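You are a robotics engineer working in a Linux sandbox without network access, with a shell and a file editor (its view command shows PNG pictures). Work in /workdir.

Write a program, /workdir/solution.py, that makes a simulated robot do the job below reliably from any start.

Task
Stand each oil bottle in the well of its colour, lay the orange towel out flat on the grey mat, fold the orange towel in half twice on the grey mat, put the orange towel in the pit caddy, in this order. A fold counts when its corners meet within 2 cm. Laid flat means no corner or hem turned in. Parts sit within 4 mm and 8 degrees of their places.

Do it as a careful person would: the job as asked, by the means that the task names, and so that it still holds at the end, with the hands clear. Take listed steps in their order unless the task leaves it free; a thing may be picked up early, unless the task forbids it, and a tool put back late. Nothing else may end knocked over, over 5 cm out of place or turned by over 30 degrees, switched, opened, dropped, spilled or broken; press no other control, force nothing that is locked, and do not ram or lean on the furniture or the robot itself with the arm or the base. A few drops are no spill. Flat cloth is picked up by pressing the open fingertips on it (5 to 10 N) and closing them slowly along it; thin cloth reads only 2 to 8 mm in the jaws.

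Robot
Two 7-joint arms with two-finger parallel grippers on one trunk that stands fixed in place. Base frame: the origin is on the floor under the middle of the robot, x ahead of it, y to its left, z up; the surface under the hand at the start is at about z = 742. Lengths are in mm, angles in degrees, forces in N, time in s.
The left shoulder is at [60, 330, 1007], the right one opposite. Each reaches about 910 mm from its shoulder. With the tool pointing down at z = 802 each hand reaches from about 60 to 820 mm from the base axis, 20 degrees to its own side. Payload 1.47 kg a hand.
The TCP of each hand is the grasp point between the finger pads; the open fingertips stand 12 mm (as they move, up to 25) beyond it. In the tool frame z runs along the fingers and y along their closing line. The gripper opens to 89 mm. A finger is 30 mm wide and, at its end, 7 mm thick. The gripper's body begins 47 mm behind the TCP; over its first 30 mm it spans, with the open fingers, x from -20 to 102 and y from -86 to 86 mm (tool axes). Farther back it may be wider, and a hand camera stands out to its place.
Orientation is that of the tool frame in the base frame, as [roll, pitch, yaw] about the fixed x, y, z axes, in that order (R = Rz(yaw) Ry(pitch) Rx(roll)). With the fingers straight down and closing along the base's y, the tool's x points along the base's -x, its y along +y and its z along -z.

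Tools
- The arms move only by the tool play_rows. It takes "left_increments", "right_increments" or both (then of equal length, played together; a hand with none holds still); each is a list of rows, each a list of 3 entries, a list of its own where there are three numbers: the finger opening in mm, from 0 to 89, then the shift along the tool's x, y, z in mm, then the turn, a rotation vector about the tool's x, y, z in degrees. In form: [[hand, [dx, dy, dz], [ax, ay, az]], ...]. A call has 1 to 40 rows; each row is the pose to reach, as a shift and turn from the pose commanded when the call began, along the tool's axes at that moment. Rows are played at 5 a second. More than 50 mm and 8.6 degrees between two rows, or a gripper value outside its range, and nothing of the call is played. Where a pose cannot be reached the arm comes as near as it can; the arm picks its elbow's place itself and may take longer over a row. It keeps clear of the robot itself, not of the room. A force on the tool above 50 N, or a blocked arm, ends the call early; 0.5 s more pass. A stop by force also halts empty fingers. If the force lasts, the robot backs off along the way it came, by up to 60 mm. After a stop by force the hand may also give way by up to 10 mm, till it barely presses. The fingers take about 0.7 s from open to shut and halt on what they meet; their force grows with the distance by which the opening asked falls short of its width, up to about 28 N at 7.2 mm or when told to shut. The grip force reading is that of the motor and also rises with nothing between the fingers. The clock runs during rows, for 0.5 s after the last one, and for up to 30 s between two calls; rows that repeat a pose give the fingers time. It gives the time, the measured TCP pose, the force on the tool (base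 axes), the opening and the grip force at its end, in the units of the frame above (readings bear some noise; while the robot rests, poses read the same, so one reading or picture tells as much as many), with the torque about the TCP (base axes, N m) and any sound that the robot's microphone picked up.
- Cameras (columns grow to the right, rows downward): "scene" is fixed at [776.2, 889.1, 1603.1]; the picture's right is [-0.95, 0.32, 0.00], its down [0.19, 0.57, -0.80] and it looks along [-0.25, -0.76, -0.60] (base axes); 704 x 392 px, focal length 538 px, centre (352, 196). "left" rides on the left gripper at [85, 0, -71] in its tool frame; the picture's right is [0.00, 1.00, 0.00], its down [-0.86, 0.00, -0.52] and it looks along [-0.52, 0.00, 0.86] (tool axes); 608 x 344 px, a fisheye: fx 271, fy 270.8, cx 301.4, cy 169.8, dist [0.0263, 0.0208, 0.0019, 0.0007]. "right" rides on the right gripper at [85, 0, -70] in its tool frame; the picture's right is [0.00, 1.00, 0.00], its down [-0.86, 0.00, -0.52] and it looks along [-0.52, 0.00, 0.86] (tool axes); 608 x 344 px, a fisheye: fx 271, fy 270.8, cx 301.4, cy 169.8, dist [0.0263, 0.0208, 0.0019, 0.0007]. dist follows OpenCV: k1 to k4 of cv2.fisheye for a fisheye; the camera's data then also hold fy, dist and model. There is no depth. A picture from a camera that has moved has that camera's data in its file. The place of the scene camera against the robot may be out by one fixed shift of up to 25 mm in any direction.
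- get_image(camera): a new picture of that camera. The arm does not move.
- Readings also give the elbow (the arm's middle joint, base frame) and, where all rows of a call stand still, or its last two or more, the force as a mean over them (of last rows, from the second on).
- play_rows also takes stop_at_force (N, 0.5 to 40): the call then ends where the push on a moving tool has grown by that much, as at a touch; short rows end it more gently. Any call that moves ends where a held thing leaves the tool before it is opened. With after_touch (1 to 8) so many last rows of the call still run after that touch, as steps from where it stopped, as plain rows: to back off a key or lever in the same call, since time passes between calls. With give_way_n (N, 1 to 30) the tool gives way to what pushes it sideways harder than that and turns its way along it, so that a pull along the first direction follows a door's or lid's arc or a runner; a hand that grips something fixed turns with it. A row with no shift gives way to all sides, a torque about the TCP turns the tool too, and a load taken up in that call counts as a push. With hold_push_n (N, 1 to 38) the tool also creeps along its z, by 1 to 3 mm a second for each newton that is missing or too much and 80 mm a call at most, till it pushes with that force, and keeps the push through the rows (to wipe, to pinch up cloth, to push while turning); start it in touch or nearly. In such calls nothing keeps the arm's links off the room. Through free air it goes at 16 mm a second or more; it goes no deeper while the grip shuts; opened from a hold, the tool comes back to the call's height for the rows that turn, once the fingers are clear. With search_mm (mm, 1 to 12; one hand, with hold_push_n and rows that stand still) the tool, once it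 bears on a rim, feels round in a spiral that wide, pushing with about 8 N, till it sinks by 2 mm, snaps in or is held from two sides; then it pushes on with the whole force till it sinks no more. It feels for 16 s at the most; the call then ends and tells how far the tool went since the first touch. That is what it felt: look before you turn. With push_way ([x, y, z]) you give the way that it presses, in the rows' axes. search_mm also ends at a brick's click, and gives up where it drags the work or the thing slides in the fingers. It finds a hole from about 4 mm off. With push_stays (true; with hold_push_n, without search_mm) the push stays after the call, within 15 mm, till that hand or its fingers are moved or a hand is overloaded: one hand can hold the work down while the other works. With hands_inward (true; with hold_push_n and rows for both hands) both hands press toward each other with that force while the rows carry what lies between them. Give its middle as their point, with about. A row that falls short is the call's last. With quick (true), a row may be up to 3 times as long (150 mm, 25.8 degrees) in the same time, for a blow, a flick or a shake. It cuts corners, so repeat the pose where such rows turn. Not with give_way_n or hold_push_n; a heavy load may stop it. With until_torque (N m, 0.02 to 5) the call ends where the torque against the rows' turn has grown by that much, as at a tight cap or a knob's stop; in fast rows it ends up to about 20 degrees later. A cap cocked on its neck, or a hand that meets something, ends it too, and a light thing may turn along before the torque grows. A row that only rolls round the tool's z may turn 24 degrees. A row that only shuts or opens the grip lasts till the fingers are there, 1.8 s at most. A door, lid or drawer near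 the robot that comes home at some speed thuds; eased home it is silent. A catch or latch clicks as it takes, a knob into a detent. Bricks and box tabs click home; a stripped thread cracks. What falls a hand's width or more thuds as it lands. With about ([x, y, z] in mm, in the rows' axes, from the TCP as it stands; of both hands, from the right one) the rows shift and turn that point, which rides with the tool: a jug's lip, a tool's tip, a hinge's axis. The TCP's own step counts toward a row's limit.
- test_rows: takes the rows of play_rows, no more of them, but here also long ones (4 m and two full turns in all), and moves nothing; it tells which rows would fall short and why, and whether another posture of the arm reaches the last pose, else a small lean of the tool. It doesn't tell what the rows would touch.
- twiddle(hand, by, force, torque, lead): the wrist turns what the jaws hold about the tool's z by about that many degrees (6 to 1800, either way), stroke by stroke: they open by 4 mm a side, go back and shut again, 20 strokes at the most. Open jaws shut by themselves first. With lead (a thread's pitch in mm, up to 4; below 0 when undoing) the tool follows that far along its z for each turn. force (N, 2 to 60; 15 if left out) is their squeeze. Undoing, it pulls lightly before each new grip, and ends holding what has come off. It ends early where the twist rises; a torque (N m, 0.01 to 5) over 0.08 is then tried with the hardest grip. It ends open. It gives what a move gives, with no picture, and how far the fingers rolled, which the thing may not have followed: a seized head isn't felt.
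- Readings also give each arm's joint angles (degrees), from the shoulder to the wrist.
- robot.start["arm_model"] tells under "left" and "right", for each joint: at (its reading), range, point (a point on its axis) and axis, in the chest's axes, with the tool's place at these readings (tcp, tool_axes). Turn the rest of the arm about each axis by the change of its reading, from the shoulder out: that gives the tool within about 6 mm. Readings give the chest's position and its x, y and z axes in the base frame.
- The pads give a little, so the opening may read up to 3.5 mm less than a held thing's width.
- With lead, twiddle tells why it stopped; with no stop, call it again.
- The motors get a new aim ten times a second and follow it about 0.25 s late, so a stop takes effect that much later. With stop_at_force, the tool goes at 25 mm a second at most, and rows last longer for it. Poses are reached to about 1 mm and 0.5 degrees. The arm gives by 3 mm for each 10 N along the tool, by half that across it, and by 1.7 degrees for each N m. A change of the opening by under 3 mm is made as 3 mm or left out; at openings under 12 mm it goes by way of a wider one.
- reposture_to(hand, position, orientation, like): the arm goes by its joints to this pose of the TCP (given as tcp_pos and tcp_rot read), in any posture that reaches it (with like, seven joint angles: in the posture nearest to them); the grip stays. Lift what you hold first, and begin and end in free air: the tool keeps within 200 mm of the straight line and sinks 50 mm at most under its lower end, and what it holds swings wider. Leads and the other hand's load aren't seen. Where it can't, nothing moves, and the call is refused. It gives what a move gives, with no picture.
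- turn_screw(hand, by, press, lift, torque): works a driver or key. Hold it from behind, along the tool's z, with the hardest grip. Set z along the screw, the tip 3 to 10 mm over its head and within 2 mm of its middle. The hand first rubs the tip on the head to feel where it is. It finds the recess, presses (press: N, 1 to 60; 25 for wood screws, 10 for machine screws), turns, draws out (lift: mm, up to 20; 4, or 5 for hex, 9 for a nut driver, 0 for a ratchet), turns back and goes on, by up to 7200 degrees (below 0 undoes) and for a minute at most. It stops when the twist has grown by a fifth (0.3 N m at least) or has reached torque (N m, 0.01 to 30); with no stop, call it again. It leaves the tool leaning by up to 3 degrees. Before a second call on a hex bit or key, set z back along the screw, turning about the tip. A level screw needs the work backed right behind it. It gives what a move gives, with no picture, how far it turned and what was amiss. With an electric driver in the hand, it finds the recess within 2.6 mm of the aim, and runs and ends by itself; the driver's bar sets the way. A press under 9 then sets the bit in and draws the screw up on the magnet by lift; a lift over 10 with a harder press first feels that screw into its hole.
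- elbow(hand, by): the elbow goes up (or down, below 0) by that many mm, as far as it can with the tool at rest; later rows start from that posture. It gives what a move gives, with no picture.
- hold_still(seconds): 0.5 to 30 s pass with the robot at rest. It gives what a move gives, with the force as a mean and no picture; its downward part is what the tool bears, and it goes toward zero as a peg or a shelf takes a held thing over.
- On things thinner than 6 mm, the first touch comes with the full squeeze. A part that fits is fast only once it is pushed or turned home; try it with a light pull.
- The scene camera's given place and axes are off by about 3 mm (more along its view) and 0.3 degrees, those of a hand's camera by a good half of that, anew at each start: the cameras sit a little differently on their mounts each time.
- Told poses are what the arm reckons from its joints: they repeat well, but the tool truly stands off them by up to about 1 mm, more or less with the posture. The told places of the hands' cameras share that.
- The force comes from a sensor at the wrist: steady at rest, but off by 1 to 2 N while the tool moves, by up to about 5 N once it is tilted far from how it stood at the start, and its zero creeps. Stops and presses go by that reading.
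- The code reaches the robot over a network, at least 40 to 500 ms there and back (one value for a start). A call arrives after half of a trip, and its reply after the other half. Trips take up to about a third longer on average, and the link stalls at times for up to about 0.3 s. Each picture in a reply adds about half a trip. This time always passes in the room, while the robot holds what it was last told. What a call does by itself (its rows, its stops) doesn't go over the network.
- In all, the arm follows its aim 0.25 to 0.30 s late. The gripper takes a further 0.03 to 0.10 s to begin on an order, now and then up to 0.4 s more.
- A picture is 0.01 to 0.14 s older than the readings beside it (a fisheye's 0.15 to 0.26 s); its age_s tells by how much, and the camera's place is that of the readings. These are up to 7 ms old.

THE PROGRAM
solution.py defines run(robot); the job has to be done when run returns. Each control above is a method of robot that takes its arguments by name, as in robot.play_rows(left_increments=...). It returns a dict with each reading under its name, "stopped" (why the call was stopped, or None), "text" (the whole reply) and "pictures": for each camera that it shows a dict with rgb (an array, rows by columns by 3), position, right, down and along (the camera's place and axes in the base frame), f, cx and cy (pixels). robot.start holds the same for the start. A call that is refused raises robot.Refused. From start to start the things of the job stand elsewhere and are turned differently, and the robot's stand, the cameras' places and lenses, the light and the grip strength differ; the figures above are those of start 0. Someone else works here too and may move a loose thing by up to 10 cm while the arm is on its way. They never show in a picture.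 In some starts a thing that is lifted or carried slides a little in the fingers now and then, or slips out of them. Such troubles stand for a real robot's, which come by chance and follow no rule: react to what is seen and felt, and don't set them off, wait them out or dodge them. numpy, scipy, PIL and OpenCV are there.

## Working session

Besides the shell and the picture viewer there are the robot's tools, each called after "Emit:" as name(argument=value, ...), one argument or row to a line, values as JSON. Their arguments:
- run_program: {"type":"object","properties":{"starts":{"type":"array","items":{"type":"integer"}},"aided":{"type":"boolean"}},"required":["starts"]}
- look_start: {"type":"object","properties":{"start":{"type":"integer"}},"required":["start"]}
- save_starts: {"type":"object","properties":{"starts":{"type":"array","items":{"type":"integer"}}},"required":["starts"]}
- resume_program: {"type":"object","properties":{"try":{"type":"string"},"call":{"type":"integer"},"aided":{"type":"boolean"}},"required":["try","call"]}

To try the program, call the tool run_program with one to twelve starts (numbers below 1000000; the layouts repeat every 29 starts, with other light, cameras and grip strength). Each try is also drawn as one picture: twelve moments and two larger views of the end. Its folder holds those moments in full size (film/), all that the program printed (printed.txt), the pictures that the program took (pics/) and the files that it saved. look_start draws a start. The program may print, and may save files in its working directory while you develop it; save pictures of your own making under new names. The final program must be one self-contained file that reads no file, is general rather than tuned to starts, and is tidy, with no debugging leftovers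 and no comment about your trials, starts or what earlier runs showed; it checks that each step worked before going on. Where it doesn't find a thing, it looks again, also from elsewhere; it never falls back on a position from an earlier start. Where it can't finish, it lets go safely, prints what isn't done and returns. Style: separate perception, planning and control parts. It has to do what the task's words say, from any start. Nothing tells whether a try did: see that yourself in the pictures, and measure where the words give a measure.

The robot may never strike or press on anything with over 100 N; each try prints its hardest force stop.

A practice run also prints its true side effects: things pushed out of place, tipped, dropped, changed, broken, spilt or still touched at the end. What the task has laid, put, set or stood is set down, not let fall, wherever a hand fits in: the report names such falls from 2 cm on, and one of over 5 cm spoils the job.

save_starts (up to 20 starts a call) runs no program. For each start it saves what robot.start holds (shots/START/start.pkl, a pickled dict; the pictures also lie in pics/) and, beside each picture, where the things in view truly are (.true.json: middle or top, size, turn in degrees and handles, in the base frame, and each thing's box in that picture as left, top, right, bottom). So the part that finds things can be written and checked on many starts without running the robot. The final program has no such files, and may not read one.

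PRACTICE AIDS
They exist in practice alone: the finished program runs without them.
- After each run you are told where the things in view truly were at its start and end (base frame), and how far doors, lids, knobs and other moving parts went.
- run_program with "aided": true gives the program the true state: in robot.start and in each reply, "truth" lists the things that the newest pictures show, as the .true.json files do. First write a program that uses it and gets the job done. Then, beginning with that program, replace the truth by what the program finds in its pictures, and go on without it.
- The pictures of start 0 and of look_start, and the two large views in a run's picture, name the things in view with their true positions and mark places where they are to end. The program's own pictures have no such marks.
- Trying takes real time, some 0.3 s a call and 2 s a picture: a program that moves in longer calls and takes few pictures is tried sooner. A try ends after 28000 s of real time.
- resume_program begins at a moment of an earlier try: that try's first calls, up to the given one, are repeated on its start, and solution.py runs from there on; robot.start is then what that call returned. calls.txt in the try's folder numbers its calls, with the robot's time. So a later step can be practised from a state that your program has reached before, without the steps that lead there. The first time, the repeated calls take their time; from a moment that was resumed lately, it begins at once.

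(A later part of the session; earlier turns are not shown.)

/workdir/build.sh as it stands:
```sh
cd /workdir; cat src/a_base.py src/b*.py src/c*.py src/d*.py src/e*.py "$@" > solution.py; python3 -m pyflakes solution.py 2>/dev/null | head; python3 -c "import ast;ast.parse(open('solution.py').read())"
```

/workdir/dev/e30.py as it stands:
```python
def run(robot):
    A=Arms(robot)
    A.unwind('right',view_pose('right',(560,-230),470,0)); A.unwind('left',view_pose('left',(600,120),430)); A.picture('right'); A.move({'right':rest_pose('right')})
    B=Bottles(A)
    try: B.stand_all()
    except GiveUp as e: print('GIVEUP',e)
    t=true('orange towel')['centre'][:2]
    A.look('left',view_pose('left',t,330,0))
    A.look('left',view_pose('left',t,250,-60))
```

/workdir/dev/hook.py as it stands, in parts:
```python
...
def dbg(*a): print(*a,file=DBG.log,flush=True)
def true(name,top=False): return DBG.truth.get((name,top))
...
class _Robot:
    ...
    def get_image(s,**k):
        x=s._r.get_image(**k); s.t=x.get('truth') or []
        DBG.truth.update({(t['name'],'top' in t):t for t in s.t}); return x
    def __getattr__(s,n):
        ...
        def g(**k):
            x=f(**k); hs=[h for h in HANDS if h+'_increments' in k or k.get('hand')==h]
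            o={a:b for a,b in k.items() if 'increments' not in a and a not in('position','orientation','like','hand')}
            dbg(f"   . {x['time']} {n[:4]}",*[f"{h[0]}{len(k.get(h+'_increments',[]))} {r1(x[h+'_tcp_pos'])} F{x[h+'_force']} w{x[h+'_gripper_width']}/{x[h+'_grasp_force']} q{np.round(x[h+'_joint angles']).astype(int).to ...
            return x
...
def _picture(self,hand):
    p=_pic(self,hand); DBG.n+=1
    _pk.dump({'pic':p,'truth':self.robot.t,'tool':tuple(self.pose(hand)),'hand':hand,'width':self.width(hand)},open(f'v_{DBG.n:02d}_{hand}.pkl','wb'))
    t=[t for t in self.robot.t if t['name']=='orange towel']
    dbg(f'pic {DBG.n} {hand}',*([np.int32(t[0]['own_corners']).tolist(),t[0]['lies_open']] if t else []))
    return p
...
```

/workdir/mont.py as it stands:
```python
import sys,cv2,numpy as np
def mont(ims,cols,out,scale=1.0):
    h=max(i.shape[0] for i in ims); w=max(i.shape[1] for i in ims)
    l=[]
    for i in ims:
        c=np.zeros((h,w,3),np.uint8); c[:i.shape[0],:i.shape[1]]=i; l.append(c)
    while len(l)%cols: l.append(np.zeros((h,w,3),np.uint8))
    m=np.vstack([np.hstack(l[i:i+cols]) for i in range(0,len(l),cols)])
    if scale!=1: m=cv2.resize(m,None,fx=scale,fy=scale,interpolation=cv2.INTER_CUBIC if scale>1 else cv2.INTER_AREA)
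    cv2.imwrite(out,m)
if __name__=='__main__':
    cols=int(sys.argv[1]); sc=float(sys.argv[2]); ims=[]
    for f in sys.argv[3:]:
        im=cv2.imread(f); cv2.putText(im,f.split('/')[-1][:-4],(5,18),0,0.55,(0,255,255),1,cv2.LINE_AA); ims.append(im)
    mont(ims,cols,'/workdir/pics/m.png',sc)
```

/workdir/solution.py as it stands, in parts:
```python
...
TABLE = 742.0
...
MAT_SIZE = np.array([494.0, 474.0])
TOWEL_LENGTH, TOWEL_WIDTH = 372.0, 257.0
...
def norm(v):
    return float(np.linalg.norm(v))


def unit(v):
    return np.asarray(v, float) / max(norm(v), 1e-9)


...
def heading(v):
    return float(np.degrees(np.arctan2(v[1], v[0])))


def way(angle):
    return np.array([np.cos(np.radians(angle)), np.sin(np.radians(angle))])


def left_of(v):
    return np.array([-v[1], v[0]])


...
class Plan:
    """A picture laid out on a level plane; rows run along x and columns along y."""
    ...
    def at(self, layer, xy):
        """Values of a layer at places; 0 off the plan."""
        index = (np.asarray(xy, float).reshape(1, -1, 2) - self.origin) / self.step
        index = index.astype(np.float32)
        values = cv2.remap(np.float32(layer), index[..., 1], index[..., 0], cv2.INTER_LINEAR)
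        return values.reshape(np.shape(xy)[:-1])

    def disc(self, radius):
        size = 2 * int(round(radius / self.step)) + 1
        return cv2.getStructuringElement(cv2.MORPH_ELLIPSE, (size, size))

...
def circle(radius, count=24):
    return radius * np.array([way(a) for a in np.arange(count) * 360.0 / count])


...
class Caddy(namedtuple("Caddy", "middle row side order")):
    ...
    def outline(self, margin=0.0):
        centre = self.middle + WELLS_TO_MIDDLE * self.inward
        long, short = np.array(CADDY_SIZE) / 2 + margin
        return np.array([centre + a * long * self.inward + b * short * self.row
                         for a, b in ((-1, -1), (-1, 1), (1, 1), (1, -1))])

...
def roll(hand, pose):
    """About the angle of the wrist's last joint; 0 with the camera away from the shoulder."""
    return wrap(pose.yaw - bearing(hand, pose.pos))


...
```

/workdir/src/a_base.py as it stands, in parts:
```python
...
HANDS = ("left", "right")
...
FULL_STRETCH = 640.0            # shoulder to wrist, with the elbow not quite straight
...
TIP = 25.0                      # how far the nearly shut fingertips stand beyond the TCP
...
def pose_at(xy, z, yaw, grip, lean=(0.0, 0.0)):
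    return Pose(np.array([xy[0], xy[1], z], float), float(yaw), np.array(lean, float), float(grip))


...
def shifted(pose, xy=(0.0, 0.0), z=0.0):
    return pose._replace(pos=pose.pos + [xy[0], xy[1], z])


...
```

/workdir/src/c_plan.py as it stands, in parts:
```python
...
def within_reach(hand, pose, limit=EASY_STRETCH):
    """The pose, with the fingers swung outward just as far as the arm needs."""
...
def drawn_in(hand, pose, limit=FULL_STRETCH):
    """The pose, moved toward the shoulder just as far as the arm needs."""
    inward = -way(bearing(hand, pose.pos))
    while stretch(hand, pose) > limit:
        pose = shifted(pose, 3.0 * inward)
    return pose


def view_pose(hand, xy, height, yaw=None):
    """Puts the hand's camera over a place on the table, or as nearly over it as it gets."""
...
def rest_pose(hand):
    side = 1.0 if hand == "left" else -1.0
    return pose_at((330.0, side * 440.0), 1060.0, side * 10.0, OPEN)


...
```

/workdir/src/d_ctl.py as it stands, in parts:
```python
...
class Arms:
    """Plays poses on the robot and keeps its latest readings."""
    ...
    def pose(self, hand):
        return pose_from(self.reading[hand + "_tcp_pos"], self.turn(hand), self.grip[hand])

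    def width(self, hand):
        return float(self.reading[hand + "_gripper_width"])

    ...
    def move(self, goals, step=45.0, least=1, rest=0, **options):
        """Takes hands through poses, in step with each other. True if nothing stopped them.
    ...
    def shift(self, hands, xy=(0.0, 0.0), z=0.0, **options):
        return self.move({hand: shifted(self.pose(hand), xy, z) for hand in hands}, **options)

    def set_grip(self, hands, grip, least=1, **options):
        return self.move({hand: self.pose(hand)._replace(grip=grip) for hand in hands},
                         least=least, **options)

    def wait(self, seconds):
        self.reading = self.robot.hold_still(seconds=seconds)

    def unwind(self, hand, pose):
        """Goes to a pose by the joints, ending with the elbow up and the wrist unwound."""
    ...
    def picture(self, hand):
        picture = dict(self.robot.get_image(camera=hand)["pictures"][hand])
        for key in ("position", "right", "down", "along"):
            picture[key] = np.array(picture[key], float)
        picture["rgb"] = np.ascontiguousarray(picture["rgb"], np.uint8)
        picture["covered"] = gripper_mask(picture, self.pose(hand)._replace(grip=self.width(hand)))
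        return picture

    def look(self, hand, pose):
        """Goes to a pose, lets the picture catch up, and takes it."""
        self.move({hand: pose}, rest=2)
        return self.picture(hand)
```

View /workdir/pics/m.png

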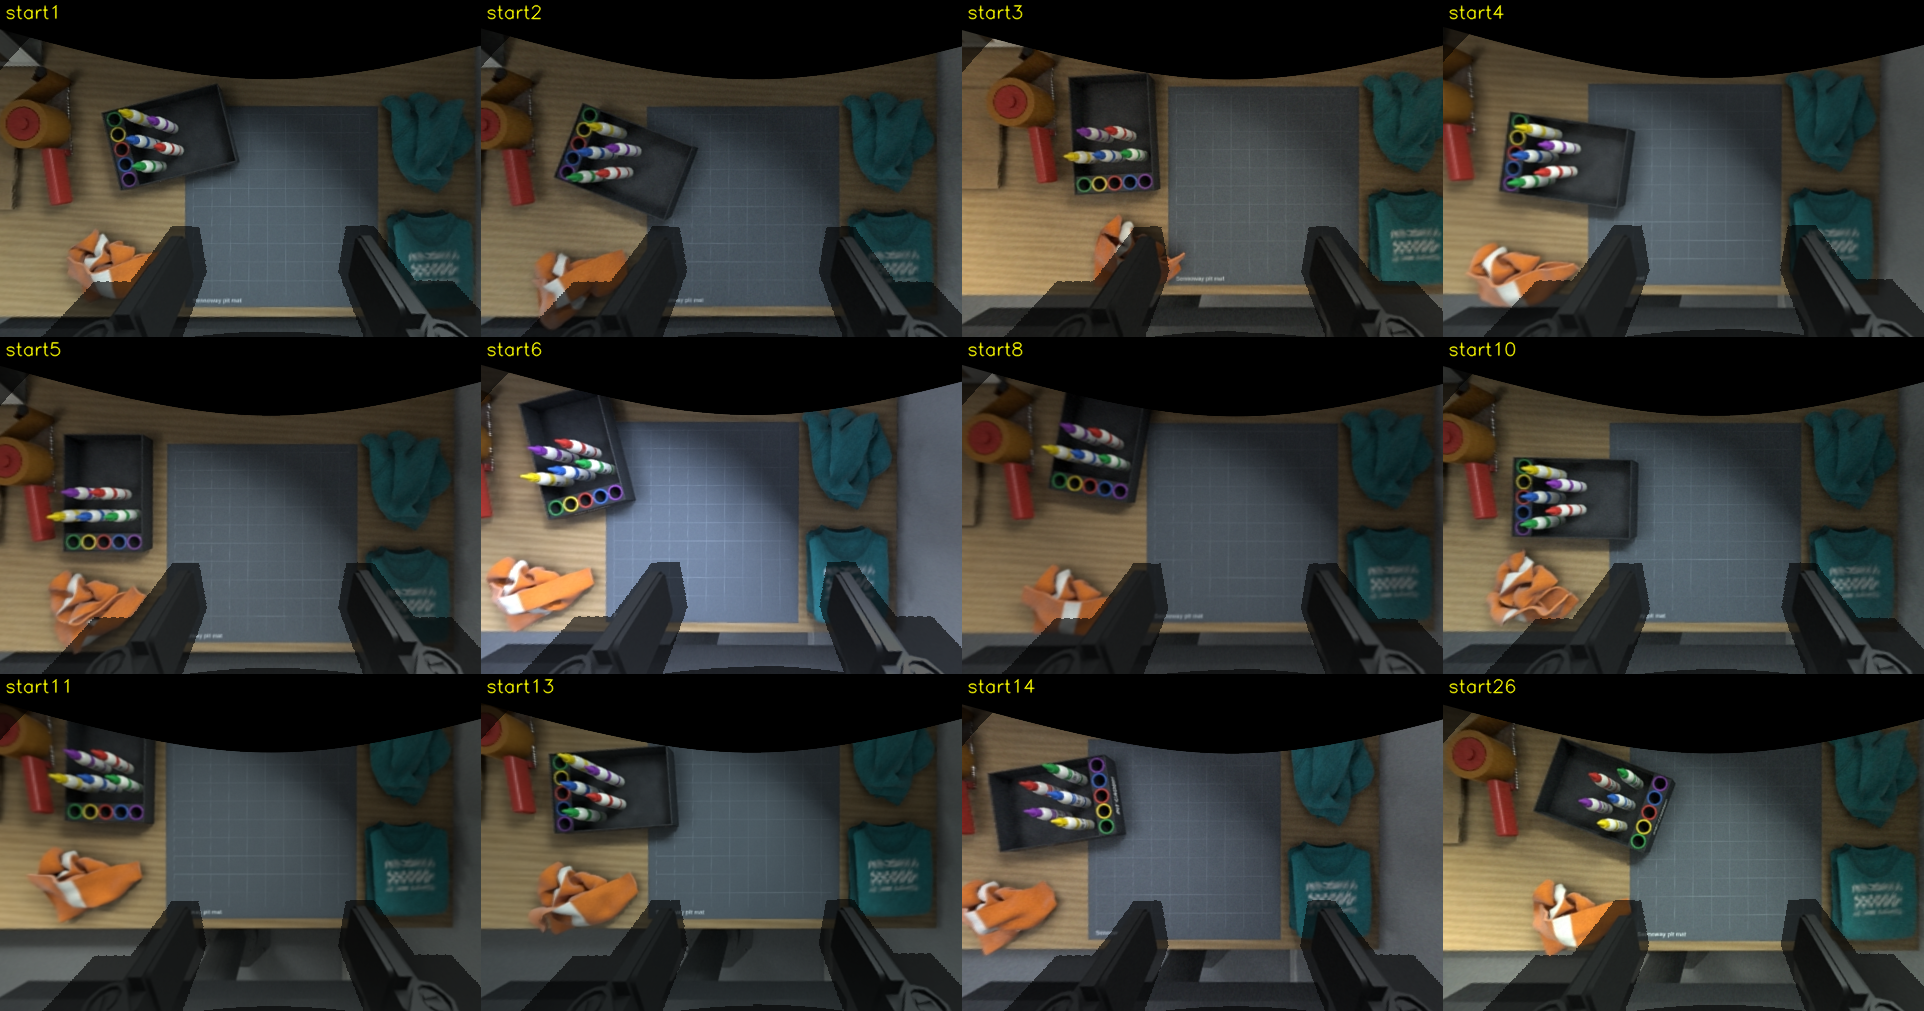

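```bash
cd /workdir; cat > src/b_see2.py <<'E'
# ------------------------------------------------------------------------ mat and towel

class Mat(namedtuple("Mat", "middle out")):
    """`out` runs along the mat's sides, away from the robot."""

    @property
    def left(self):
        return left_of(self.out)

    def place(self, depth, side):
        """The place `depth` behind the mat's front edge and `side` to the left of its middle."""
        return self.middle + (depth - MAT_SIZE[0] / 2) * self.out + side * self.left

    def depth(self, xy):
        return (xy - self.middle) @ self.out + MAT_SIZE[0] / 2

    def side(self, xy):
        return (xy - self.middle) @ self.left

    def margin(self, points):
        """How far the outermost of some points lies inside the mat."""
        offsets = np.abs((np.asarray(points) - self.middle) @ np.transpose([self.out, self.left]))
        return float((MAT_SIZE / 2 - offsets).min())


def find_mat(picture, middle):
    """The rectangle of the mat's size that is grey inside its edge and wood outside it."""
    plan = Plan(picture, middle, 600.0, TABLE, 3.0)
    red, _, blue = cv2.split(plan.rgb)
    warmth = np.clip(((red - blue) / (red + blue + 0.02) - 0.06) / 0.06, -1, 1) * plan.seen
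    grid = np.dstack(np.mgrid[-122:123, -122:123] * plan.step)
    best, mat = 0.4, None
    for angle in range(-44, 45, 2):
        axes = np.transpose([way(angle), way(angle + 90)])
        beyond = (np.abs(grid @ axes) - MAT_SIZE / 2).max(2)
        outside, inside = (beyond > 0) & (beyond < 15), (beyond < 0) & (beyond > -15)
        kernel = np.float32(outside / outside.sum() - inside / inside.sum()) / 2
        fit = cv2.filter2D(np.float32(warmth), -1, kernel, borderType=cv2.BORDER_CONSTANT)
        if fit.max() > best:
            best = fit.max()
            mat = Mat(plan.place(*np.unravel_index(fit.argmax(), fit.shape)), way(angle))
    dbg('mat',mat,best)
    return mat


Tip = namedtuple("Tip", "xy inward angle index")
Box = namedtuple("Box", "middle out depth width")


def fit_line(points):
    """A point on the line through points, and its direction from the first to the last."""
    direction = np.linalg.svd(points - points.mean(0), full_matrices=False)[2][0]
    return points.mean(0), direction * np.sign(direction @ (points[-1] - points[0]))


def crossing(a, b):
    return a[0] + a[1] * (left_of(b[1]) @ (b[0] - a[0])) / (left_of(b[1]) @ a[1])


class Cloth:
    """The towel's outline, counterclockwise with a point every PITCH mm."""

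    PITCH = 2.0

    def __init__(self, plan, mask, white):
        contour = max(cv2.findContours(mask, cv2.RETR_EXTERNAL, cv2.CHAIN_APPROX_NONE)[0], key=len)
        points = plan.origin + plan.step * contour[:, 0, ::-1]
        points = np.mean([np.roll(points, k, 0) for k in range(-2, 3)], axis=0)
        if cv2.contourArea(np.float32(points), True) < 0:
            points = points[::-1]
        run = np.cumsum(np.linalg.norm(points - np.roll(points, 1, 0), axis=1))
        marks = np.arange(run[0], run[-1], self.PITCH)
        self.outline = np.transpose([np.interp(marks, run, column) for column in points.T])
        self.area = cv2.contourArea(np.float32(self.outline))
        self.spread = self.area / (TOWEL_LENGTH * TOWEL_WIDTH)
        self.middle = plan.xy[mask > 0].mean(0)
        tangent = np.roll(self.outline, -3, 0) - np.roll(self.outline, 3, 0)
        normal = tangent[:, ::-1] * [-1, 1] / np.linalg.norm(tangent, axis=1)[:, None].clip(1e-6)
        self.striped = plan.at(white, self.outline + 8.0 * normal) > 0.5
        self.whole = plan.at(plan.seen, self.outline - 5.0 * normal).min() > 0.5

    def run(self, first, last):
        """Indices of the outline from one index to another."""
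        count = len(self.outline)
        return (first + np.arange((last - first) % count + 1)) % count

    def tips(self):
        """The corners of the outline, in their order along it."""
        ahead = np.roll(self.outline, -11, 0) - self.outline
        behind = np.roll(self.outline, 11, 0) - self.outline
        angles = np.degrees(np.arctan2(behind[:, 1], behind[:, 0])
                            - np.arctan2(ahead[:, 1], ahead[:, 0])) % 360
        least = np.min([np.roll(angles, k) for k in range(-9, 10)], axis=0)
        return [Tip(self.outline[i], unit(unit(ahead[i]) + unit(behind[i])), angles[i], i)
                for i in np.flatnonzero((angles == least) & (angles < 140))]

    def box(self, out):
        """The least rectangle round the outline; its `out` is the side nearest to that given."""
        angle = cv2.minAreaRect(np.float32(self.outline))[2]
        out = max((way(angle + 90 * k) for k in range(4)), key=lambda side: side @ out)
        axes = np.array([out, left_of(out)])
        low, high = np.percentile(self.outline @ axes.T, [2, 98], axis=0)
        return Box((low + high) / 2 @ axes, out, *(high - low))


def find_towel(picture, middle, z=TABLE + 4.0):
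    """The largest orange patch, with the white stripe that runs through it."""
    plan = Plan(picture, middle, 480.0, z, 1.25)
    red, green, _ = cv2.split(plan.rgb)
    tint = cv2.GaussianBlur((red - green) / (red + green + 0.04), (0, 0), 0.8)
    core = (tint > 0.21) & (np.abs(plan.hue - 22.0) < 10.0) & plan.seen
    core = cv2.morphologyEx(np.uint8(core), cv2.MORPH_OPEN, plan.disc(4.0))
    count, labels, stats, _ = cv2.connectedComponentsWithStats(cv2.dilate(core, plan.disc(22.0)))
    if count < 2:
        return None
    near = labels == 1 + np.argmax(stats[1:, cv2.CC_STAT_AREA])
    core = near & (core > 0)
    if core.sum() * plan.step ** 2 < 6000:
        return None
    orange = near & (tint > 0.62 * np.median(tint[core])) & (plan.hue > 8.0) & (plan.hue < 40.0)
    orange = cv2.morphologyEx(np.uint8(orange & plan.seen), cv2.MORPH_OPEN, plan.disc(2.5))
    between = cv2.morphologyEx(orange, cv2.MORPH_CLOSE, plan.disc(45.0)) > 0
    level = cv2.blur(green * core, (91, 91)) / cv2.blur(np.float32(core), (91, 91)).clip(1e-3)
    white = between & (plan.saturation < 0.3) & (green > 1.25 * level)
    mask = cv2.morphologyEx(orange | np.uint8(white), cv2.MORPH_CLOSE, plan.disc(4.0))
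    return Cloth(plan, mask, white)


E
sh build.sh dev/e30.py dev/hook.py
cat > dev/show.py <<'E'
import sys,glob,pickle,os; sys.path.insert(0,'/workdir'); os.chdir('/tmp')
from solution import *
from mont import mont
def show(f,half=(230,230),step=1.3,label=None):
    d=pickle.load(open(f,'rb')); p=d['pic']; t=[t for t in d['truth'] if t['name']=='orange towel']
    c=find_towel(p,p['position'][:2]); mid=c.middle if c else p['position'][:2]
    plan=Plan(p,mid,half,746,step)
    im=np.clip(plan.rgb[...,::-1]*255*0.85/np.percentile(plan.value,97)*(0.5+0.5*plan.seen[...,None]),0,255).astype(np.uint8)[::-1,::-1].copy()
    def px(q): k=(np.asarray(q)[:2]-plan.origin)/plan.step; return (int(im.shape[1]-1-k[1]),int(im.shape[0]-1-k[0]))
    txt=label or f.split('runs/')[1].replace('start','').replace('/v_',' ')[:-9]
    if c:
        for q,s in zip(c.outline[::2],c.striped[::2]): cv2.circle(im,px(q),1 if s else 0,(255,0,255) if s else (0,255,0),-1)
        for k in c.tips(): cv2.putText(im,f'{k.angle:.0f}',px(k.xy-18*k.inward+[-5,10]),0,0.4,(0,255,0),1,cv2.LINE_AA)
        b=c.box([1,0]); txt+=f' {c.spread:.2f} {b.depth:.0f}x{b.width:.0f}'+('' if c.whole else ' CUT')
    if t:
        txt+=f" o{t[0]['lies_open']}"
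        for i,q in enumerate(t[0]['own_corners']):
            q=np.array(q); z=q[2]; q=p['position']+(q-p['position'])*(746-p['position'][2])/(q[2]-p['position'][2])
            cv2.circle(im,px(q),2,(255,0,0),-1); cv2.putText(im,f'{i}'+(f':{z-742:.0f}' if z>748 else ''),px(q),0,0.45,(255,255,0),1,cv2.LINE_AA)
    cv2.putText(im,txt,(3,14),0,0.45,(0,255,255),1,cv2.LINE_AA); return im
if __name__=='__main__':
    mont([show('/workdir/'+f) for f in sys.argv[2:]],int(sys.argv[1]),'/workdir/pics/m.png',1)
E
cat > /tmp/t.py <<'E'
import sys,glob,pickle,os,time; sys.path.insert(0,'/workdir'); os.chdir('/tmp')
from solution import *
for f in sorted(glob.glob('/workdir/runs/026*/v_01_right.pkl')):
    d=pickle.load(open(f,'rb')); t0=time.time(); m=find_mat(d['pic'],(560,-230)); t=[t for t in d['truth'] if t['name']=='grey mat'][0]
    t1=time.time(); c=find_towel(d['pic'],(450,100))
    print(m.middle-t['top'][:2],heading(m.out),round(t1-t0,2),round(time.time()-t1,2),c and c.middle.round())
E
python3 /tmp/t.py; cat /tmp/log.txt | awk '{print $NF}' | tr '\n' ' '; python3 dev/show.py 5 $(for r in runs/026*; do ls $r/v_* | tail -2 | head -1; done)
```

```text
[-4. -2.] 0.0 0.75 0.29 [337. 181.]
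[ 3. -1.] 0.0 0.88 0.2 [347. 231.]
[2. 2.] 0.0 0.66 0.19 [462. 240.]
[ 2. -1.] 0.0 0.58 0.23 [425. 195.]
[ 1. -2.] 0.0 0.92 0.21 [392. 343.]
[ 2. -1.] 0.0 0.6 0.21 [312. 200.]
[-2. -2.] 0.0 0.91 0.17 [376. 141.]
[0. 3.] 0.0 0.67 0.2 [745. 291.]
[6. 0.] 0.0 0.63 0.2 [311. 265.]
[-1.  2.] 0.0 0.6 0.18 [317. 226.]
[ 6. -2.] 0.0 0.58 0.09 None
[3. 4.] 0.0 0.78 0.19 [330. 201.]
0.49525064 0.64090484 0.54765177 0.445332 0.49087313 0.5769756 0.4358807 0.78806305 0.63442904 0.7251215 0.56538385 0.6990968 
```

View /workdir/pics/m.png

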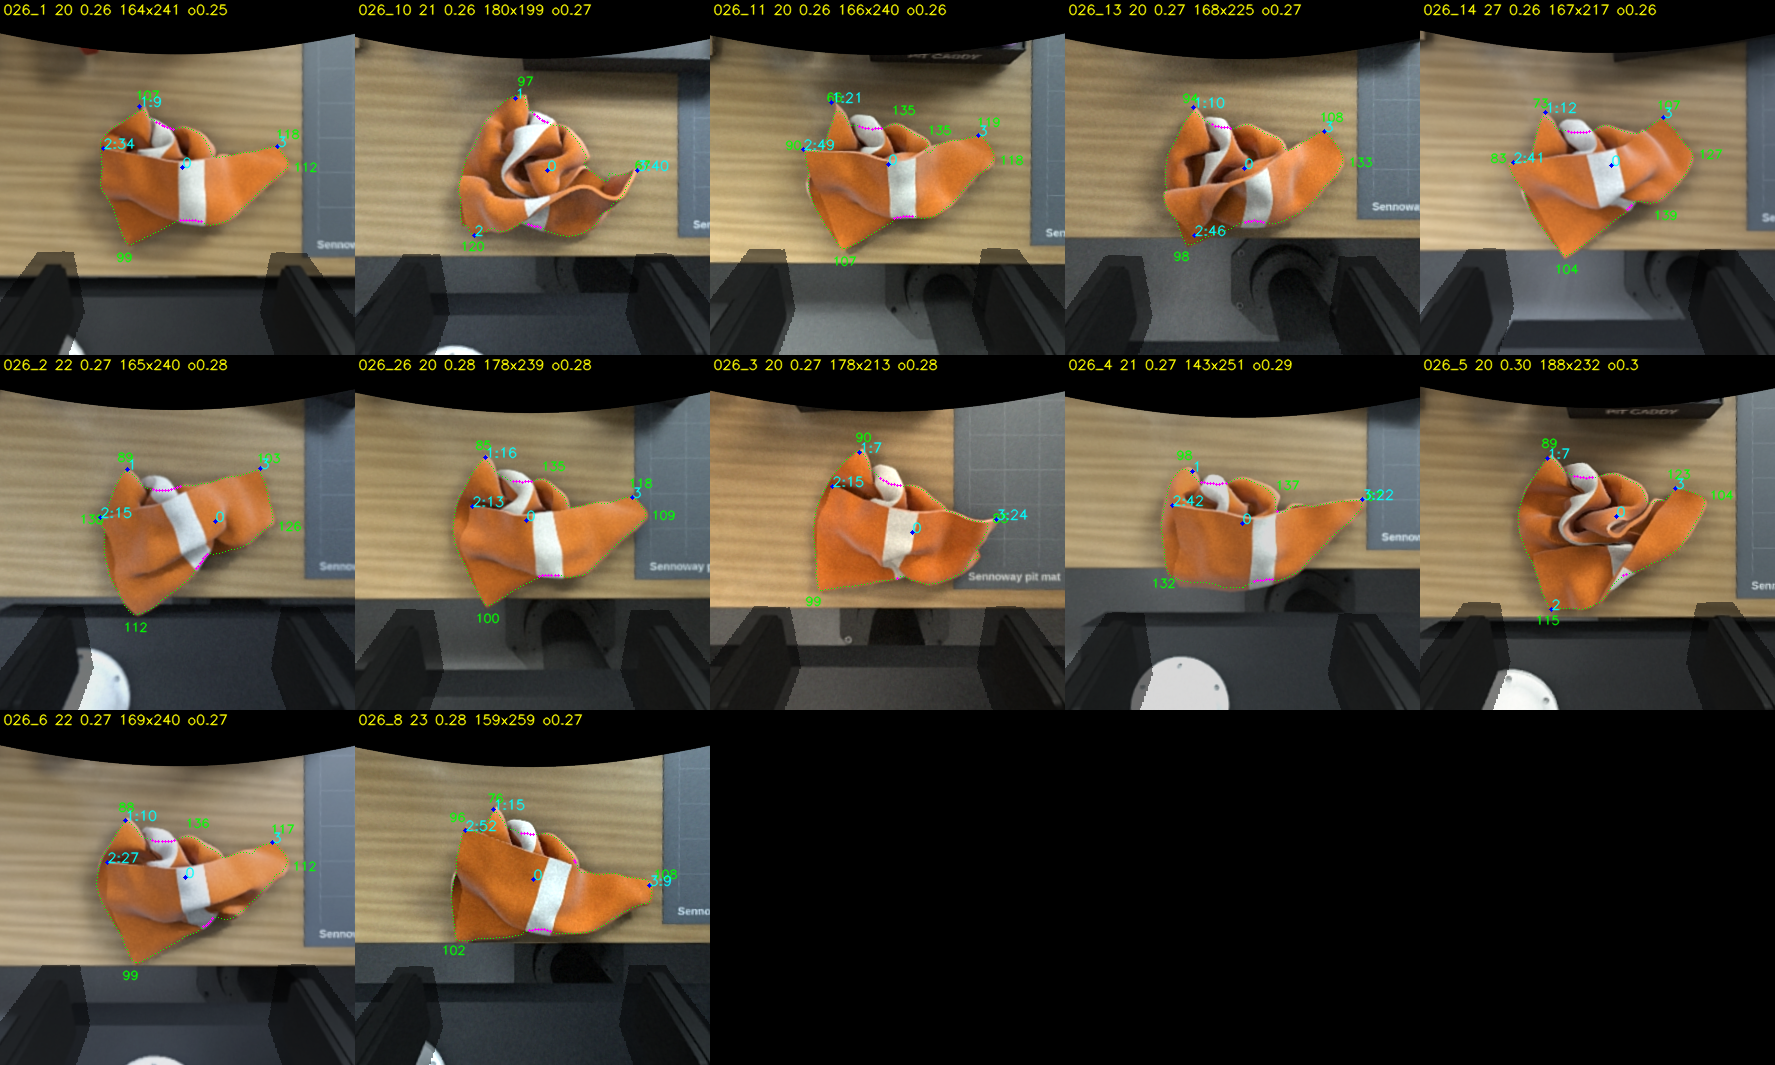

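```bash
cd /workdir; sed -i 's/best, mat = 0.4, None/best, mat = 0.3, None/' src/b_see2.py; cat > dev/e31.py <<'E'
Pinch = namedtuple("Pinch", "xy yaw opening force slide")
def pinch(A,ps,hover=830.0):
    P={h:within_reach(h,pose_at(p.xy,TABLE+TIP,p.yaw,p.opening),FULL_STRETCH-5) for h,p in ps.items()}
    A.move({h:[drawn_in(h,shifted(q,z=170)),shifted(q,z=hover-q.pos[2])] for h,q in P.items()})
    for h,q in P.items():
        A.move({h:shifted(q,z=-12)},step=5,stop_at_force=2.5)
    f=max(p.force for p in ps.values())
    A.move({h:A.pose(h) for h in ps},least=3,hold_push_n=f)
    A.move({h:shifted(A.pose(h),p.slide)._replace(grip=0) for h,p in ps.items()},least=6,hold_push_n=f)
    print([(round(A.pose(h).pos[2]),A.width(h)) for h in ps],end=' ')
def blunt(c,xy):
    d=np.linalg.norm(c.outline-xy,axis=1); near=c.outline[d<45]
    inward=unit(c.outline[(d>50)&(d<80)].mean(0)-near.mean(0)); s=near@inward
    tip=near[s<s.min()+10].mean(0); return tip,inward
def run(robot):
    A=Arms(robot)
    A.unwind('right',view_pose('right',(560,-230),470,0)); A.unwind('left',rest_pose('left')); mat=find_mat(A.picture('right'),(560,-230)); A.move({'right':rest_pose('right')})
    t=true('orange towel'); p=A.look('left',view_pose('left',t['centre'][:2],330,0)); c=find_towel(p,t['centre'][:2],752)
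    oc=np.array(true('orange towel')['own_corners'])[:,:2]
    tip,inward=blunt(c,oc[3]); side=-70; Z=np.zeros(2)
    if MODE==2:
        h='right'; A.move({'left':rest_pose('left')})
        pinch(A,{h:Pinch(tip+20*inward,heading(-inward),70,7,Z)})
        def at(d,z,yaw=YAW): return within_reach(h,pose_at(mat.place(d,side),z,yaw,0))
        A.move({h:[within_reach(h,pose_at(c.middle,1000,heading(-inward),0)),within_reach(h,pose_at(c.middle,1200,heading(-inward),0)),at(20,1230)]},step=30); A.wait(1); robot.get_image(camera='scene')
        A.move({h:[at(320,880),at(340,800)]},step=20); hs=[h]
    else:
        t1,i1=blunt(c,oc[1]); hs=HANDS
        pinch(A,{'right':Pinch(tip+20*inward,heading(-inward),70,7,Z),'left':Pinch(t1+15*i1,heading(-i1),56,7,Z)})
        def two(xy,z,w): return {h:within_reach(h,pose_at(xy+s*w/2*mat.left,z,y,0)) for h,s,y in (('left',1,45),('right',-1,-45))}
        def go(path,**k): A.move({h:[q[h] for q in path] for h in HANDS},**k)
        go([two(c.middle,950,230),two(c.middle,1100,330),two(mat.place(20,side),1100,380)],step=30); A.wait(1); robot.get_image(camera='scene')
        go([two(mat.place(20,side),1040,300),two(mat.place(240,side),830,260),two(mat.place(250,side),795,260)],step=20)
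    print([A.width(h) for h in hs])
    A.set_grip(hs,60,least=3); A.shift(hs,z=130,step=25)
    A.move({'left':rest_pose('left')}); A.look('right',view_pose('right',mat.place(180,side),430,0))
E
(echo "MODE=2; YAW=0"; cat dev/e31.py) > /tmp/e.py; sh build.sh /tmp/e.py dev/hook.py
```

```text
(no output)
```

Emit:
run_program(
  starts=[1,2,3,5,10],
  aided=true,
)

```text
start 1: the program ran to its end; ended at 52 s after 20 calls; force stops 0; side effects: none; picture: runs/027_start1/film.png
truly, at the start (base frame, mm): pit caddy middle [631.0, 4.0, 761.0], turned -166.0 degrees; green capped oil middle [564.0, 41.0, 793.0], turned -166.0 degrees; yellow capped oil middle [673.0, 68.0, 792.0], turned -166.0 degrees; red capped oil middle [603.0, -1.0, 793.0], turned -166.0 degrees; blue capped oil middle [618.0, 55.0, 792.0], turned -166.0 degrees; purple capped oil middle [658.0, 13.0, 793.0], turned -166.0 degrees; orange towel middle [323.0, 154.0, 762.0], its own corners [[334.0, 143.0, 743.0], [412.0, 199.0, 751.0], [356.0, 238.0, 776.0], [361.0, 19.0, 743.0]], 25% lying open; grey mat top [465.0, -255.0, 741.0], turned 90.0 degrees; pit caddy top [636.0, -16.0, 745.0], turned 14.0 degrees; red tape gun middle [624.0, 302.0, 769.0], turned 10.0 degrees; brown spares carton right bottom flap middle [499.0, 465.0, 744.0], turned to -0.0 degrees (shut 90.0, open 0.0); brown spares carton back bottom flap middle [495.0, 495.0, 751.0], turned to 0.0 degrees (shut 90.0, open 0.0); brown spares carton right wall middle [582.0, 465.0, 744.0], turned to 2.0 degrees (shut 90.0, open 0.0); brown spares carton back wall middle [582.0, 495.0, 751.0], turned to 178.0 degrees (shut 90.0, open 0.0)
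truly, at the end (base frame, mm): pit caddy middle [631.0, 4.0, 761.0], turned -166.0 degrees; green capped oil middle [564.0, 41.0, 793.0], turned -166.0 degrees; yellow capped oil middle [673.0, 68.0, 792.0], turned -166.0 degrees; red capped oil middle [603.0, -1.0, 793.0], turned -166.0 degrees; blue capped oil middle [618.0, 55.0, 792.0], turned -166.0 degrees; purple capped oil middle [658.0, 13.0, 793.0], turned -166.0 degrees; orange towel middle [432.0, -321.0, 758.0], its own corners [[404.0, -272.0, 744.0], [246.0, -361.0, 748.0], [439.0, -287.0, 749.0], [608.0, -299.0, 744.0]], 36% lying open; grey mat top [465.0, -255.0, 741.0], turned 90.0 degrees; pit caddy top [636.0, -16.0, 745.0], turned 14.0 degrees; brown spares carton back bottom flap middle [495.0, 495.0, 751.0], turned to 0.0 degrees (shut 90.0, open 0.0); brown spares carton right bottom flap middle [499.0, 465.0, 744.0], turned to -0.0 degrees (shut 90.0, open 0.0); brown spares carton back wall middle [582.0, 495.0, 751.0], turned to 178.0 degrees (shut 90.0, open 0.0); brown spares carton right wall middle [582.0, 465.0, 744.0], turned to 2.0 degrees (shut 90.0, open 0.0); brown spares carton front bottom flap middle [495.0, 635.0, 742.0], turned to 0.0 degrees (shut 90.0, open 0.0); folded club t-shirt middle [345.0, -605.0, 771.0], turned -89.0 degrees; brown spares carton left bottom flap middle [499.0, 665.0, 748.0], turned to 0.0 degrees (shut 90.0, open 0.0)
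truly, parts that move: brown spares carton right bottom flap turns from 90 (shut) to 0 (open) degrees: -0 at the start, -0 to -0 on the way, -0 at the end; brown spares carton back bottom flap turns from 90 (shut) to 0 (open) degrees: 0 at the start, 0 to 0 on the way, 0 at the end; brown spares carton right wall turns from 90 (shut) to 0 (open) degrees: 2 at the start, 2 to 2 on the way, 2 at the end; brown spares carton back wall turns from 90 (shut) to 0 (open) degrees: 178 at the start, 178 to 178 on the way, 178 at the end; brown spares carton front bottom flap turns from 90 (shut) to 0 (open) degrees: 0 at the start, 0 to 0 on the way, 0 at the end; brown spares carton left bottom flap turns from 90 (shut) to 0 (open) degrees: 0 at the start, 0 to 0 on the way, 0 at the end
[(765, 5.5)] [5.2]

start 2: the program ran to its end; ended at 54 s after 20 calls; force stops 0; side effects: none; picture: runs/027_start2/film.png
truly, at the start (base frame, mm): pit caddy middle [576.0, 67.0, 761.0], turned 158.0 degrees; green capped oil middle [543.0, 136.0, 792.0], turned 158.0 degrees; yellow capped oil middle [647.0, 95.0, 793.0], turned 158.0 degrees; red capped oil middle [550.0, 79.0, 793.0], turned 158.0 degrees; blue capped oil middle [595.0, 116.0, 792.0], turned 158.0 degrees; purple capped oil middle [602.0, 59.0, 793.0], turned 158.0 degrees; orange towel middle [279.0, 206.0, 760.0], its own corners [[289.0, 156.0, 743.0], [356.0, 271.0, 748.0], [294.0, 303.0, 757.0], [359.0, 97.0, 743.0]], 28% lying open; grey mat top [465.0, -205.0, 741.0], turned 90.0 degrees; pit caddy top [568.0, 48.0, 745.0], turned -22.0 degrees; red tape gun middle [624.0, 352.0, 769.0], turned 10.0 degrees; brown spares carton right bottom flap middle [499.0, 515.0, 744.0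], turned to -0.0 degrees (shut 90.0, open 0.0); brown spares carton right wall middle [582.0, 515.0, 744.0], turned to 2.0 degrees (shut 90.0, open 0.0); brown spares carton back bottom flap middle [495.0, 545.0, 751.0], turned to 0.0 degrees (shut 90.0, open 0.0); brown spares carton back wall middle [582.0, 545.0, 751.0], turned to 178.0 degrees (shut 90.0, open 0.0)
truly, at the end (base frame, mm): pit caddy middle [576.0, 67.0, 761.0], turned 158.0 degrees; green capped oil middle [543.0, 136.0, 792.0], turned 158.0 degrees; yellow capped oil middle [647.0, 95.0, 793.0], turned 158.0 degrees; red capped oil middle [550.0, 79.0, 793.0], turned 158.0 degrees; blue capped oil middle [595.0, 116.0, 792.0], turned 158.0 degrees; purple capped oil middle [602.0, 59.0, 793.0], turned 158.0 degrees; orange towel middle [427.0, -289.0, 757.0], its own corners [[354.0, -228.0, 744.0], [281.0, -326.0, 744.0], [479.0, -251.0, 745.0], [601.0, -290.0, 744.0]], 39% lying open; grey mat top [465.0, -205.0, 741.0], turned 90.0 degrees; pit caddy top [568.0, 48.0, 745.0], turned -22.0 degrees; brown spares carton right bottom flap middle [499.0, 515.0, 744.0], turned to -0.0 degrees (shut 90.0, open 0.0); brown spares carton back bottom flap middle [495.0, 545.0, 751.0], turned to 0.0 degrees (shut 90.0, open 0.0); brown spares carton right wall middle [582.0, 515.0, 744.0], turned to 2.0 degrees (shut 90.0, open 0.0); folded club t-shirt middle [345.0, -555.0, 771.0], turned -89.0 degrees; brown spares carton back wall middle [582.0, 545.0, 751.0], turned to 178.0 degrees (shut 90.0, open 0.0); folded club t-shirt middle [355.0, -551.0, 750.0], turned -91.0 degrees; brown spares carton front bottom flap middle [495.0, 685.0, 742.0], turned to 0.0 degrees (shut 90.0, open 0.0)
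truly, parts that move: brown spares carton right bottom flap turns from 90 (shut) to 0 (open) degrees: -0 at the start, -0 to -0 on the way, -0 at the end; brown spares carton right wall turns from 90 (shut) to 0 (open) degrees: 2 at the start, 2 to 2 on the way, 2 at the end; brown spares carton back bottom flap turns from 90 (shut) to 0 (open) degrees: 0 at the start, 0 to 0 on the way, 0 at the end; brown spares carton back wall turns from 90 (shut) to 0 (open) degrees: 178 at the start, 178 to 178 on the way, 178 at the end; brown spares carton front bottom flap turns from 90 (shut) to 0 (open) degrees: 0 at the start, 0 to 0 on the way, 0 at the end; brown spares carton left bottom flap turns from 90 (shut) to 0 (open) degrees: 0 at the start, 0 to 0 on the way, 0 at the end
[(769, 6.5)] [6.1]

start 3: the program ran to its end; ended at 55 s after 20 calls; force stops 0; side effects: none; picture: runs/027_start3/film.png
truly, at the start (base frame, mm): pit caddy middle [639.0, 53.0, 760.0], turned -87.0 degrees; green capped oil middle [590.0, -5.0, 791.0], turned -87.0 degrees; yellow capped oil middle [584.0, 106.0, 791.0], turned -87.0 degrees; red capped oil middle [639.0, 25.0, 791.0], turned -87.0 degrees; blue capped oil middle [587.0, 51.0, 791.0], turned -87.0 degrees; purple capped oil middle [636.0, 81.0, 791.0], turned -87.0 degrees; orange towel middle [344.0, 18.0, 761.0], its own corners [[342.0, -12.0, 743.0], [445.0, 57.0, 749.0], [400.0, 90.0, 757.0], [358.0, -112.0, 766.0]], 28% lying open; grey mat top [515.0, -305.0, 741.0], turned 90.0 degrees; pit caddy top [659.0, 54.0, 744.0], turned 93.0 degrees; red tape gun middle [674.0, 252.0, 769.0], turned 10.0 degrees; brown spares carton right bottom flap middle [549.0, 415.0, 744.0],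 turned to -0.0 degrees (shut 90.0, open 0.0); brown spares carton back bottom flap middle [545.0, 445.0, 751.0], turned to 0.0 degrees (shut 90.0, open 0.0); brown spares carton right wall middle [632.0, 415.0, 744.0], turned to 2.0 degrees (shut 90.0, open 0.0); brown spares carton back wall middle [632.0, 445.0, 751.0], turned to 178.0 degrees (shut 90.0, open 0.0); brown spares carton back top flap middle [718.0, 445.0, 751.0], turned to 0.0 degrees (shut 90.0, open 0.0); brown spares carton front bottom flap middle [545.0, 585.0, 742.0], turned to 0.0 degrees (shut 90.0, open 0.0)
truly, at the end (base frame, mm): pit caddy middle [639.0, 53.0, 760.0], turned -87.0 degrees; green capped oil middle [590.0, -5.0, 791.0], turned -87.0 degrees; yellow capped oil middle [584.0, 106.0, 791.0], turned -87.0 degrees; red capped oil middle [639.0, 25.0, 791.0], turned -87.0 degrees; blue capped oil middle [587.0, 51.0, 791.0], turned -87.0 degrees; purple capped oil middle [636.0, 81.0, 791.0], turned -87.0 degrees; orange towel middle [511.0, -379.0, 755.0], its own corners [[533.0, -375.0, 744.0], [330.0, -384.0, 744.0], [555.0, -288.0, 768.0], [686.0, -428.0, 750.0]], 40% lying open; grey mat top [515.0, -305.0, 741.0], turned 90.0 degrees; pit caddy top [659.0, 54.0, 744.0], turned 93.0 degrees; brown spares carton back bottom flap middle [545.0, 445.0, 751.0], turned to 0.0 degrees (shut 90.0, open 0.0); brown spares carton right bottom flap middle [549.0, 415.0, 744.0], turned to -0.0 degrees (shut 90.0, open 0.0); brown spares carton front bottom flap middle [545.0, 585.0, 742.0], turned to 0.0 degrees (shut 90.0, open 0.0); folded club t-shirt middle [395.0, -655.0, 771.0], turned -89.0 degrees; brown spares carton left bottom flap middle [549.0, 615.0, 748.0], turned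 to 0.0 degrees (shut 90.0, open 0.0); folded club t-shirt middle [405.0, -650.0, 750.0], turned -91.0 degrees; brown spares carton back wall middle [632.0, 445.0, 751.0], turned to 178.0 degrees (shut 90.0, open 0.0)
truly, parts that move: brown spares carton right bottom flap turns from 90 (shut) to 0 (open) degrees: -0 at the start, -0 to -0 on the way, -0 at the end; brown spares carton back bottom flap turns from 90 (shut) to 0 (open) degrees: 0 at the start, 0 to 0 on the way, 0 at the end; brown spares carton right wall turns from 90 (shut) to 0 (open) degrees: 2 at the start, 2 to 2 on the way, 2 at the end; brown spares carton back wall turns from 90 (shut) to 0 (open) degrees: 178 at the start, 178 to 178 on the way, 178 at the end; brown spares carton back top flap turns from 90 (shut) to 0 (open) degrees: 0 at the start, 0 to 0 on the way, 0 at the end; brown spares carton front bottom flap turns from 90 (shut) to 0 (open) degrees: 0 at the start, 0 to 0 on the way, 0 at the end; brown spares carton left bottom flap turns from 90 (shut) to 0 (open) degrees: 0 at the start, 0 to 0 on the way, 0 at the end
[(771, 6.5)] [4.3]

start 5: the program ran to its end; ended at 53 s after 20 calls; force stops 0; side effects: none; picture: runs/027_start5/film.png
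truly, at the start (base frame, mm): pit caddy middle [588.0, 162.0, 760.0], turned -90.0 degrees; green capped oil middle [536.0, 106.0, 791.0], turned -90.0 degrees; yellow capped oil middle [536.0, 218.0, 791.0], turned -90.0 degrees; red capped oil middle [586.0, 134.0, 791.0], turned -90.0 degrees; blue capped oil middle [536.0, 162.0, 791.0], turned -90.0 degrees; purple capped oil middle [586.0, 190.0, 791.0], turned -90.0 degrees; orange towel middle [308.0, 214.0, 759.0], its own corners [[323.0, 192.0, 743.0], [397.0, 281.0, 749.0], [200.0, 278.0, 743.0], [359.0, 115.0, 746.0]], 30% lying open; grey mat top [465.0, -205.0, 741.0], turned 90.0 degrees; pit caddy top [608.0, 162.0, 744.0], turned 90.0 degrees; red tape gun middle [624.0, 352.0, 769.0], turned 10.0 degrees; brown spares carton right bottom flap middle [499.0, 515.0, 744.0], turned to -0.0 degrees (shut 90.0, open 0.0); brown spares carton right wall middle [582.0, 515.0, 744.0], turned to 2.0 degrees (shut 90.0, open 0.0); brown spares carton back bottom flap middle [495.0, 545.0, 751.0], turned to 0.0 degrees (shut 90.0, open 0.0); brown spares carton back wall middle [582.0, 545.0, 751.0], turned to 178.0 degrees (shut 90.0, open 0.0); brown spares carton back top flap middle [668.0, 545.0, 751.0], turned to 0.0 degrees (shut 90.0, open 0.0)
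truly, at the end (base frame, mm): pit caddy middle [588.0, 162.0, 760.0], turned -90.0 degrees; green capped oil middle [536.0, 106.0, 791.0], turned -90.0 degrees; yellow capped oil middle [536.0, 218.0, 791.0], turned -90.0 degrees; red capped oil middle [586.0, 134.0, 791.0], turned -90.0 degrees; blue capped oil middle [536.0, 162.0, 791.0], turned -90.0 degrees; purple capped oil middle [586.0, 190.0, 791.0], turned -90.0 degrees; orange towel middle [455.0, -281.0, 760.0], its own corners [[335.0, -330.0, 752.0], [331.0, -287.0, 744.0], [404.0, -296.0, 774.0], [632.0, -255.0, 747.0]], 30% lying open; grey mat top [465.0, -205.0, 741.0], turned 90.0 degrees; pit caddy top [608.0, 162.0, 744.0], turned 90.0 degrees; brown spares carton right bottom flap middle [499.0, 515.0, 744.0], turned to -0.0 degrees (shut 90.0, open 0.0); brown spares carton back bottom flap middle [495.0, 545.0, 751.0], turned to 0.0 degrees (shut 90.0, open 0.0); brown spares carton right wall middle [582.0, 515.0, 744.0], turned to 2.0 degrees (shut 90.0, open 0.0); brown spares carton back wall middle [582.0, 545.0, 751.0], turned to 178.0 degrees (shut 90.0, open 0.0); folded club t-shirt middle [345.0, -555.0, 771.0], turned -89.0 degrees; folded club t-shirt middle [355.0, -551.0, 750.0], turned -91.0 degrees; brown spares carton front bottom flap middle [495.0, 685.0, 742.0], turned to 0.0 degrees (shut 90.0, open 0.0)
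truly, parts that move: brown spares carton right bottom flap turns from 90 (shut) to 0 (open) degrees: -0 at the start, -0 to -0 on the way, -0 at the end; brown spares carton right wall turns from 90 (shut) to 0 (open) degrees: 2 at the start, 2 to 2 on the way, 2 at the end; brown spares carton back bottom flap turns from 90 (shut) to 0 (open) degrees: 0 at the start, 0 to 0 on the way, 0 at the end; brown spares carton back wall turns from 90 (shut) to 0 (open) degrees: 178 at the start, 178 to 178 on the way, 178 at the end; brown spares carton back top flap turns from 90 (shut) to 0 (open) degrees: 0 at the start, 0 to 0 on the way, 0 at the end; brown spares carton front bottom flap turns from 90 (shut) to 0 (open) degrees: 0 at the start, 0 to 0 on the way, 0 at the end; brown spares carton left bottom flap turns from 90 (shut) to 0 (open) degrees: 0 at the start, 0 to 0 on the way, 0 at the end
[(764, 6.5)] [5.3]

start 10: the program ran to its end; ended at 60 s after 20 calls; force stops 0; side effects: none; picture: runs/027_start10/film.png
truly, at the start (base frame, mm): pit caddy middle [575.0, 100.0, 761.0], turned 179.0 degrees; green capped oil middle [520.0, 154.0, 792.0], turned 179.0 degrees; yellow capped oil middle [632.0, 151.0, 792.0], turned 179.0 degrees; red capped oil middle [547.0, 103.0, 792.0], turned 179.0 degrees; blue capped oil middle [576.0, 152.0, 792.0], turned 179.0 degrees; purple capped oil middle [603.0, 102.0, 792.0], turned 179.0 degrees; orange towel middle [346.0, 224.0, 760.0], its own corners [[354.0, 209.0, 743.0], [449.0, 251.0, 744.0], [270.0, 304.0, 748.0], [353.0, 107.0, 782.0]], 27% lying open; grey mat top [515.0, -205.0, 741.0], turned 90.0 degrees; pit caddy top [574.0, 80.0, 745.0], turned -1.0 degrees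; red tape gun middle [674.0, 352.0, 769.0], turned 10.0 degrees
truly, at the end (base frame, mm): pit caddy middle [575.0, 100.0, 761.0], turned 179.0 degrees; green capped oil middle [520.0, 154.0, 792.0], turned 179.0 degrees; yellow capped oil middle [632.0, 151.0, 792.0], turned 179.0 degrees; red capped oil middle [547.0, 103.0, 792.0], turned 179.0 degrees; blue capped oil middle [576.0, 152.0, 792.0], turned 179.0 degrees; purple capped oil middle [603.0, 102.0, 792.0], turned 179.0 degrees; orange towel middle [498.0, -288.0, 758.0], its own corners [[456.0, -195.0, 744.0], [349.0, -310.0, 744.0], [528.0, -202.0, 744.0], [643.0, -240.0, 755.0]], 33% lying open; grey mat top [515.0, -205.0, 741.0], turned 90.0 degrees; pit caddy top [574.0, 80.0, 745.0], turned -1.0 degrees; brown spares carton back bottom flap middle [545.0, 545.0, 751.0], turned to 0.0 degrees (shut 90.0, open 0.0); brown spares carton right bottom flap middle [549.0, 515.0, 744.0], turned to -0.0 degrees (shut 90.0, open 0.0); folded club t-shirt middle [395.0, -555.0, 771.0], turned -89.0 degrees; folded club t-shirt middle [405.0, -550.0, 750.0], turned -91.0 degrees; brown spares carton right wall middle [632.0, 515.0, 744.0], turned to 2.0 degrees (shut 90.0, open 0.0); brown spares carton back wall middle [632.0, 545.0, 751.0], turned to 178.0 degrees (shut 90.0, open 0.0)
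truly, parts that move: brown spares carton back bottom flap turns from 90 (shut) to 0 (open) degrees: 0 at the start, 0 to 0 on the way, 0 at the end; brown spares carton right bottom flap turns from 90 (shut) to 0 (open) degrees: -0 at the start, -0 to -0 on the way, -0 at the end; brown spares carton right wall turns from 90 (shut) to 0 (open) degrees: 2 at the start, 2 to 2 on the way, 2 at the end; brown spares carton back wall turns from 90 (shut) to 0 (open) degrees: 178 at the start, 178 to 178 on the way, 178 at the end
[(771, 8.4)] [8.0]
```

```bash
cd /workdir; (echo "MODE=1; YAW=0"; cat dev/e31.py) > /tmp/e.py; sh build.sh /tmp/e.py dev/hook.py
```

```text
(no output)
```

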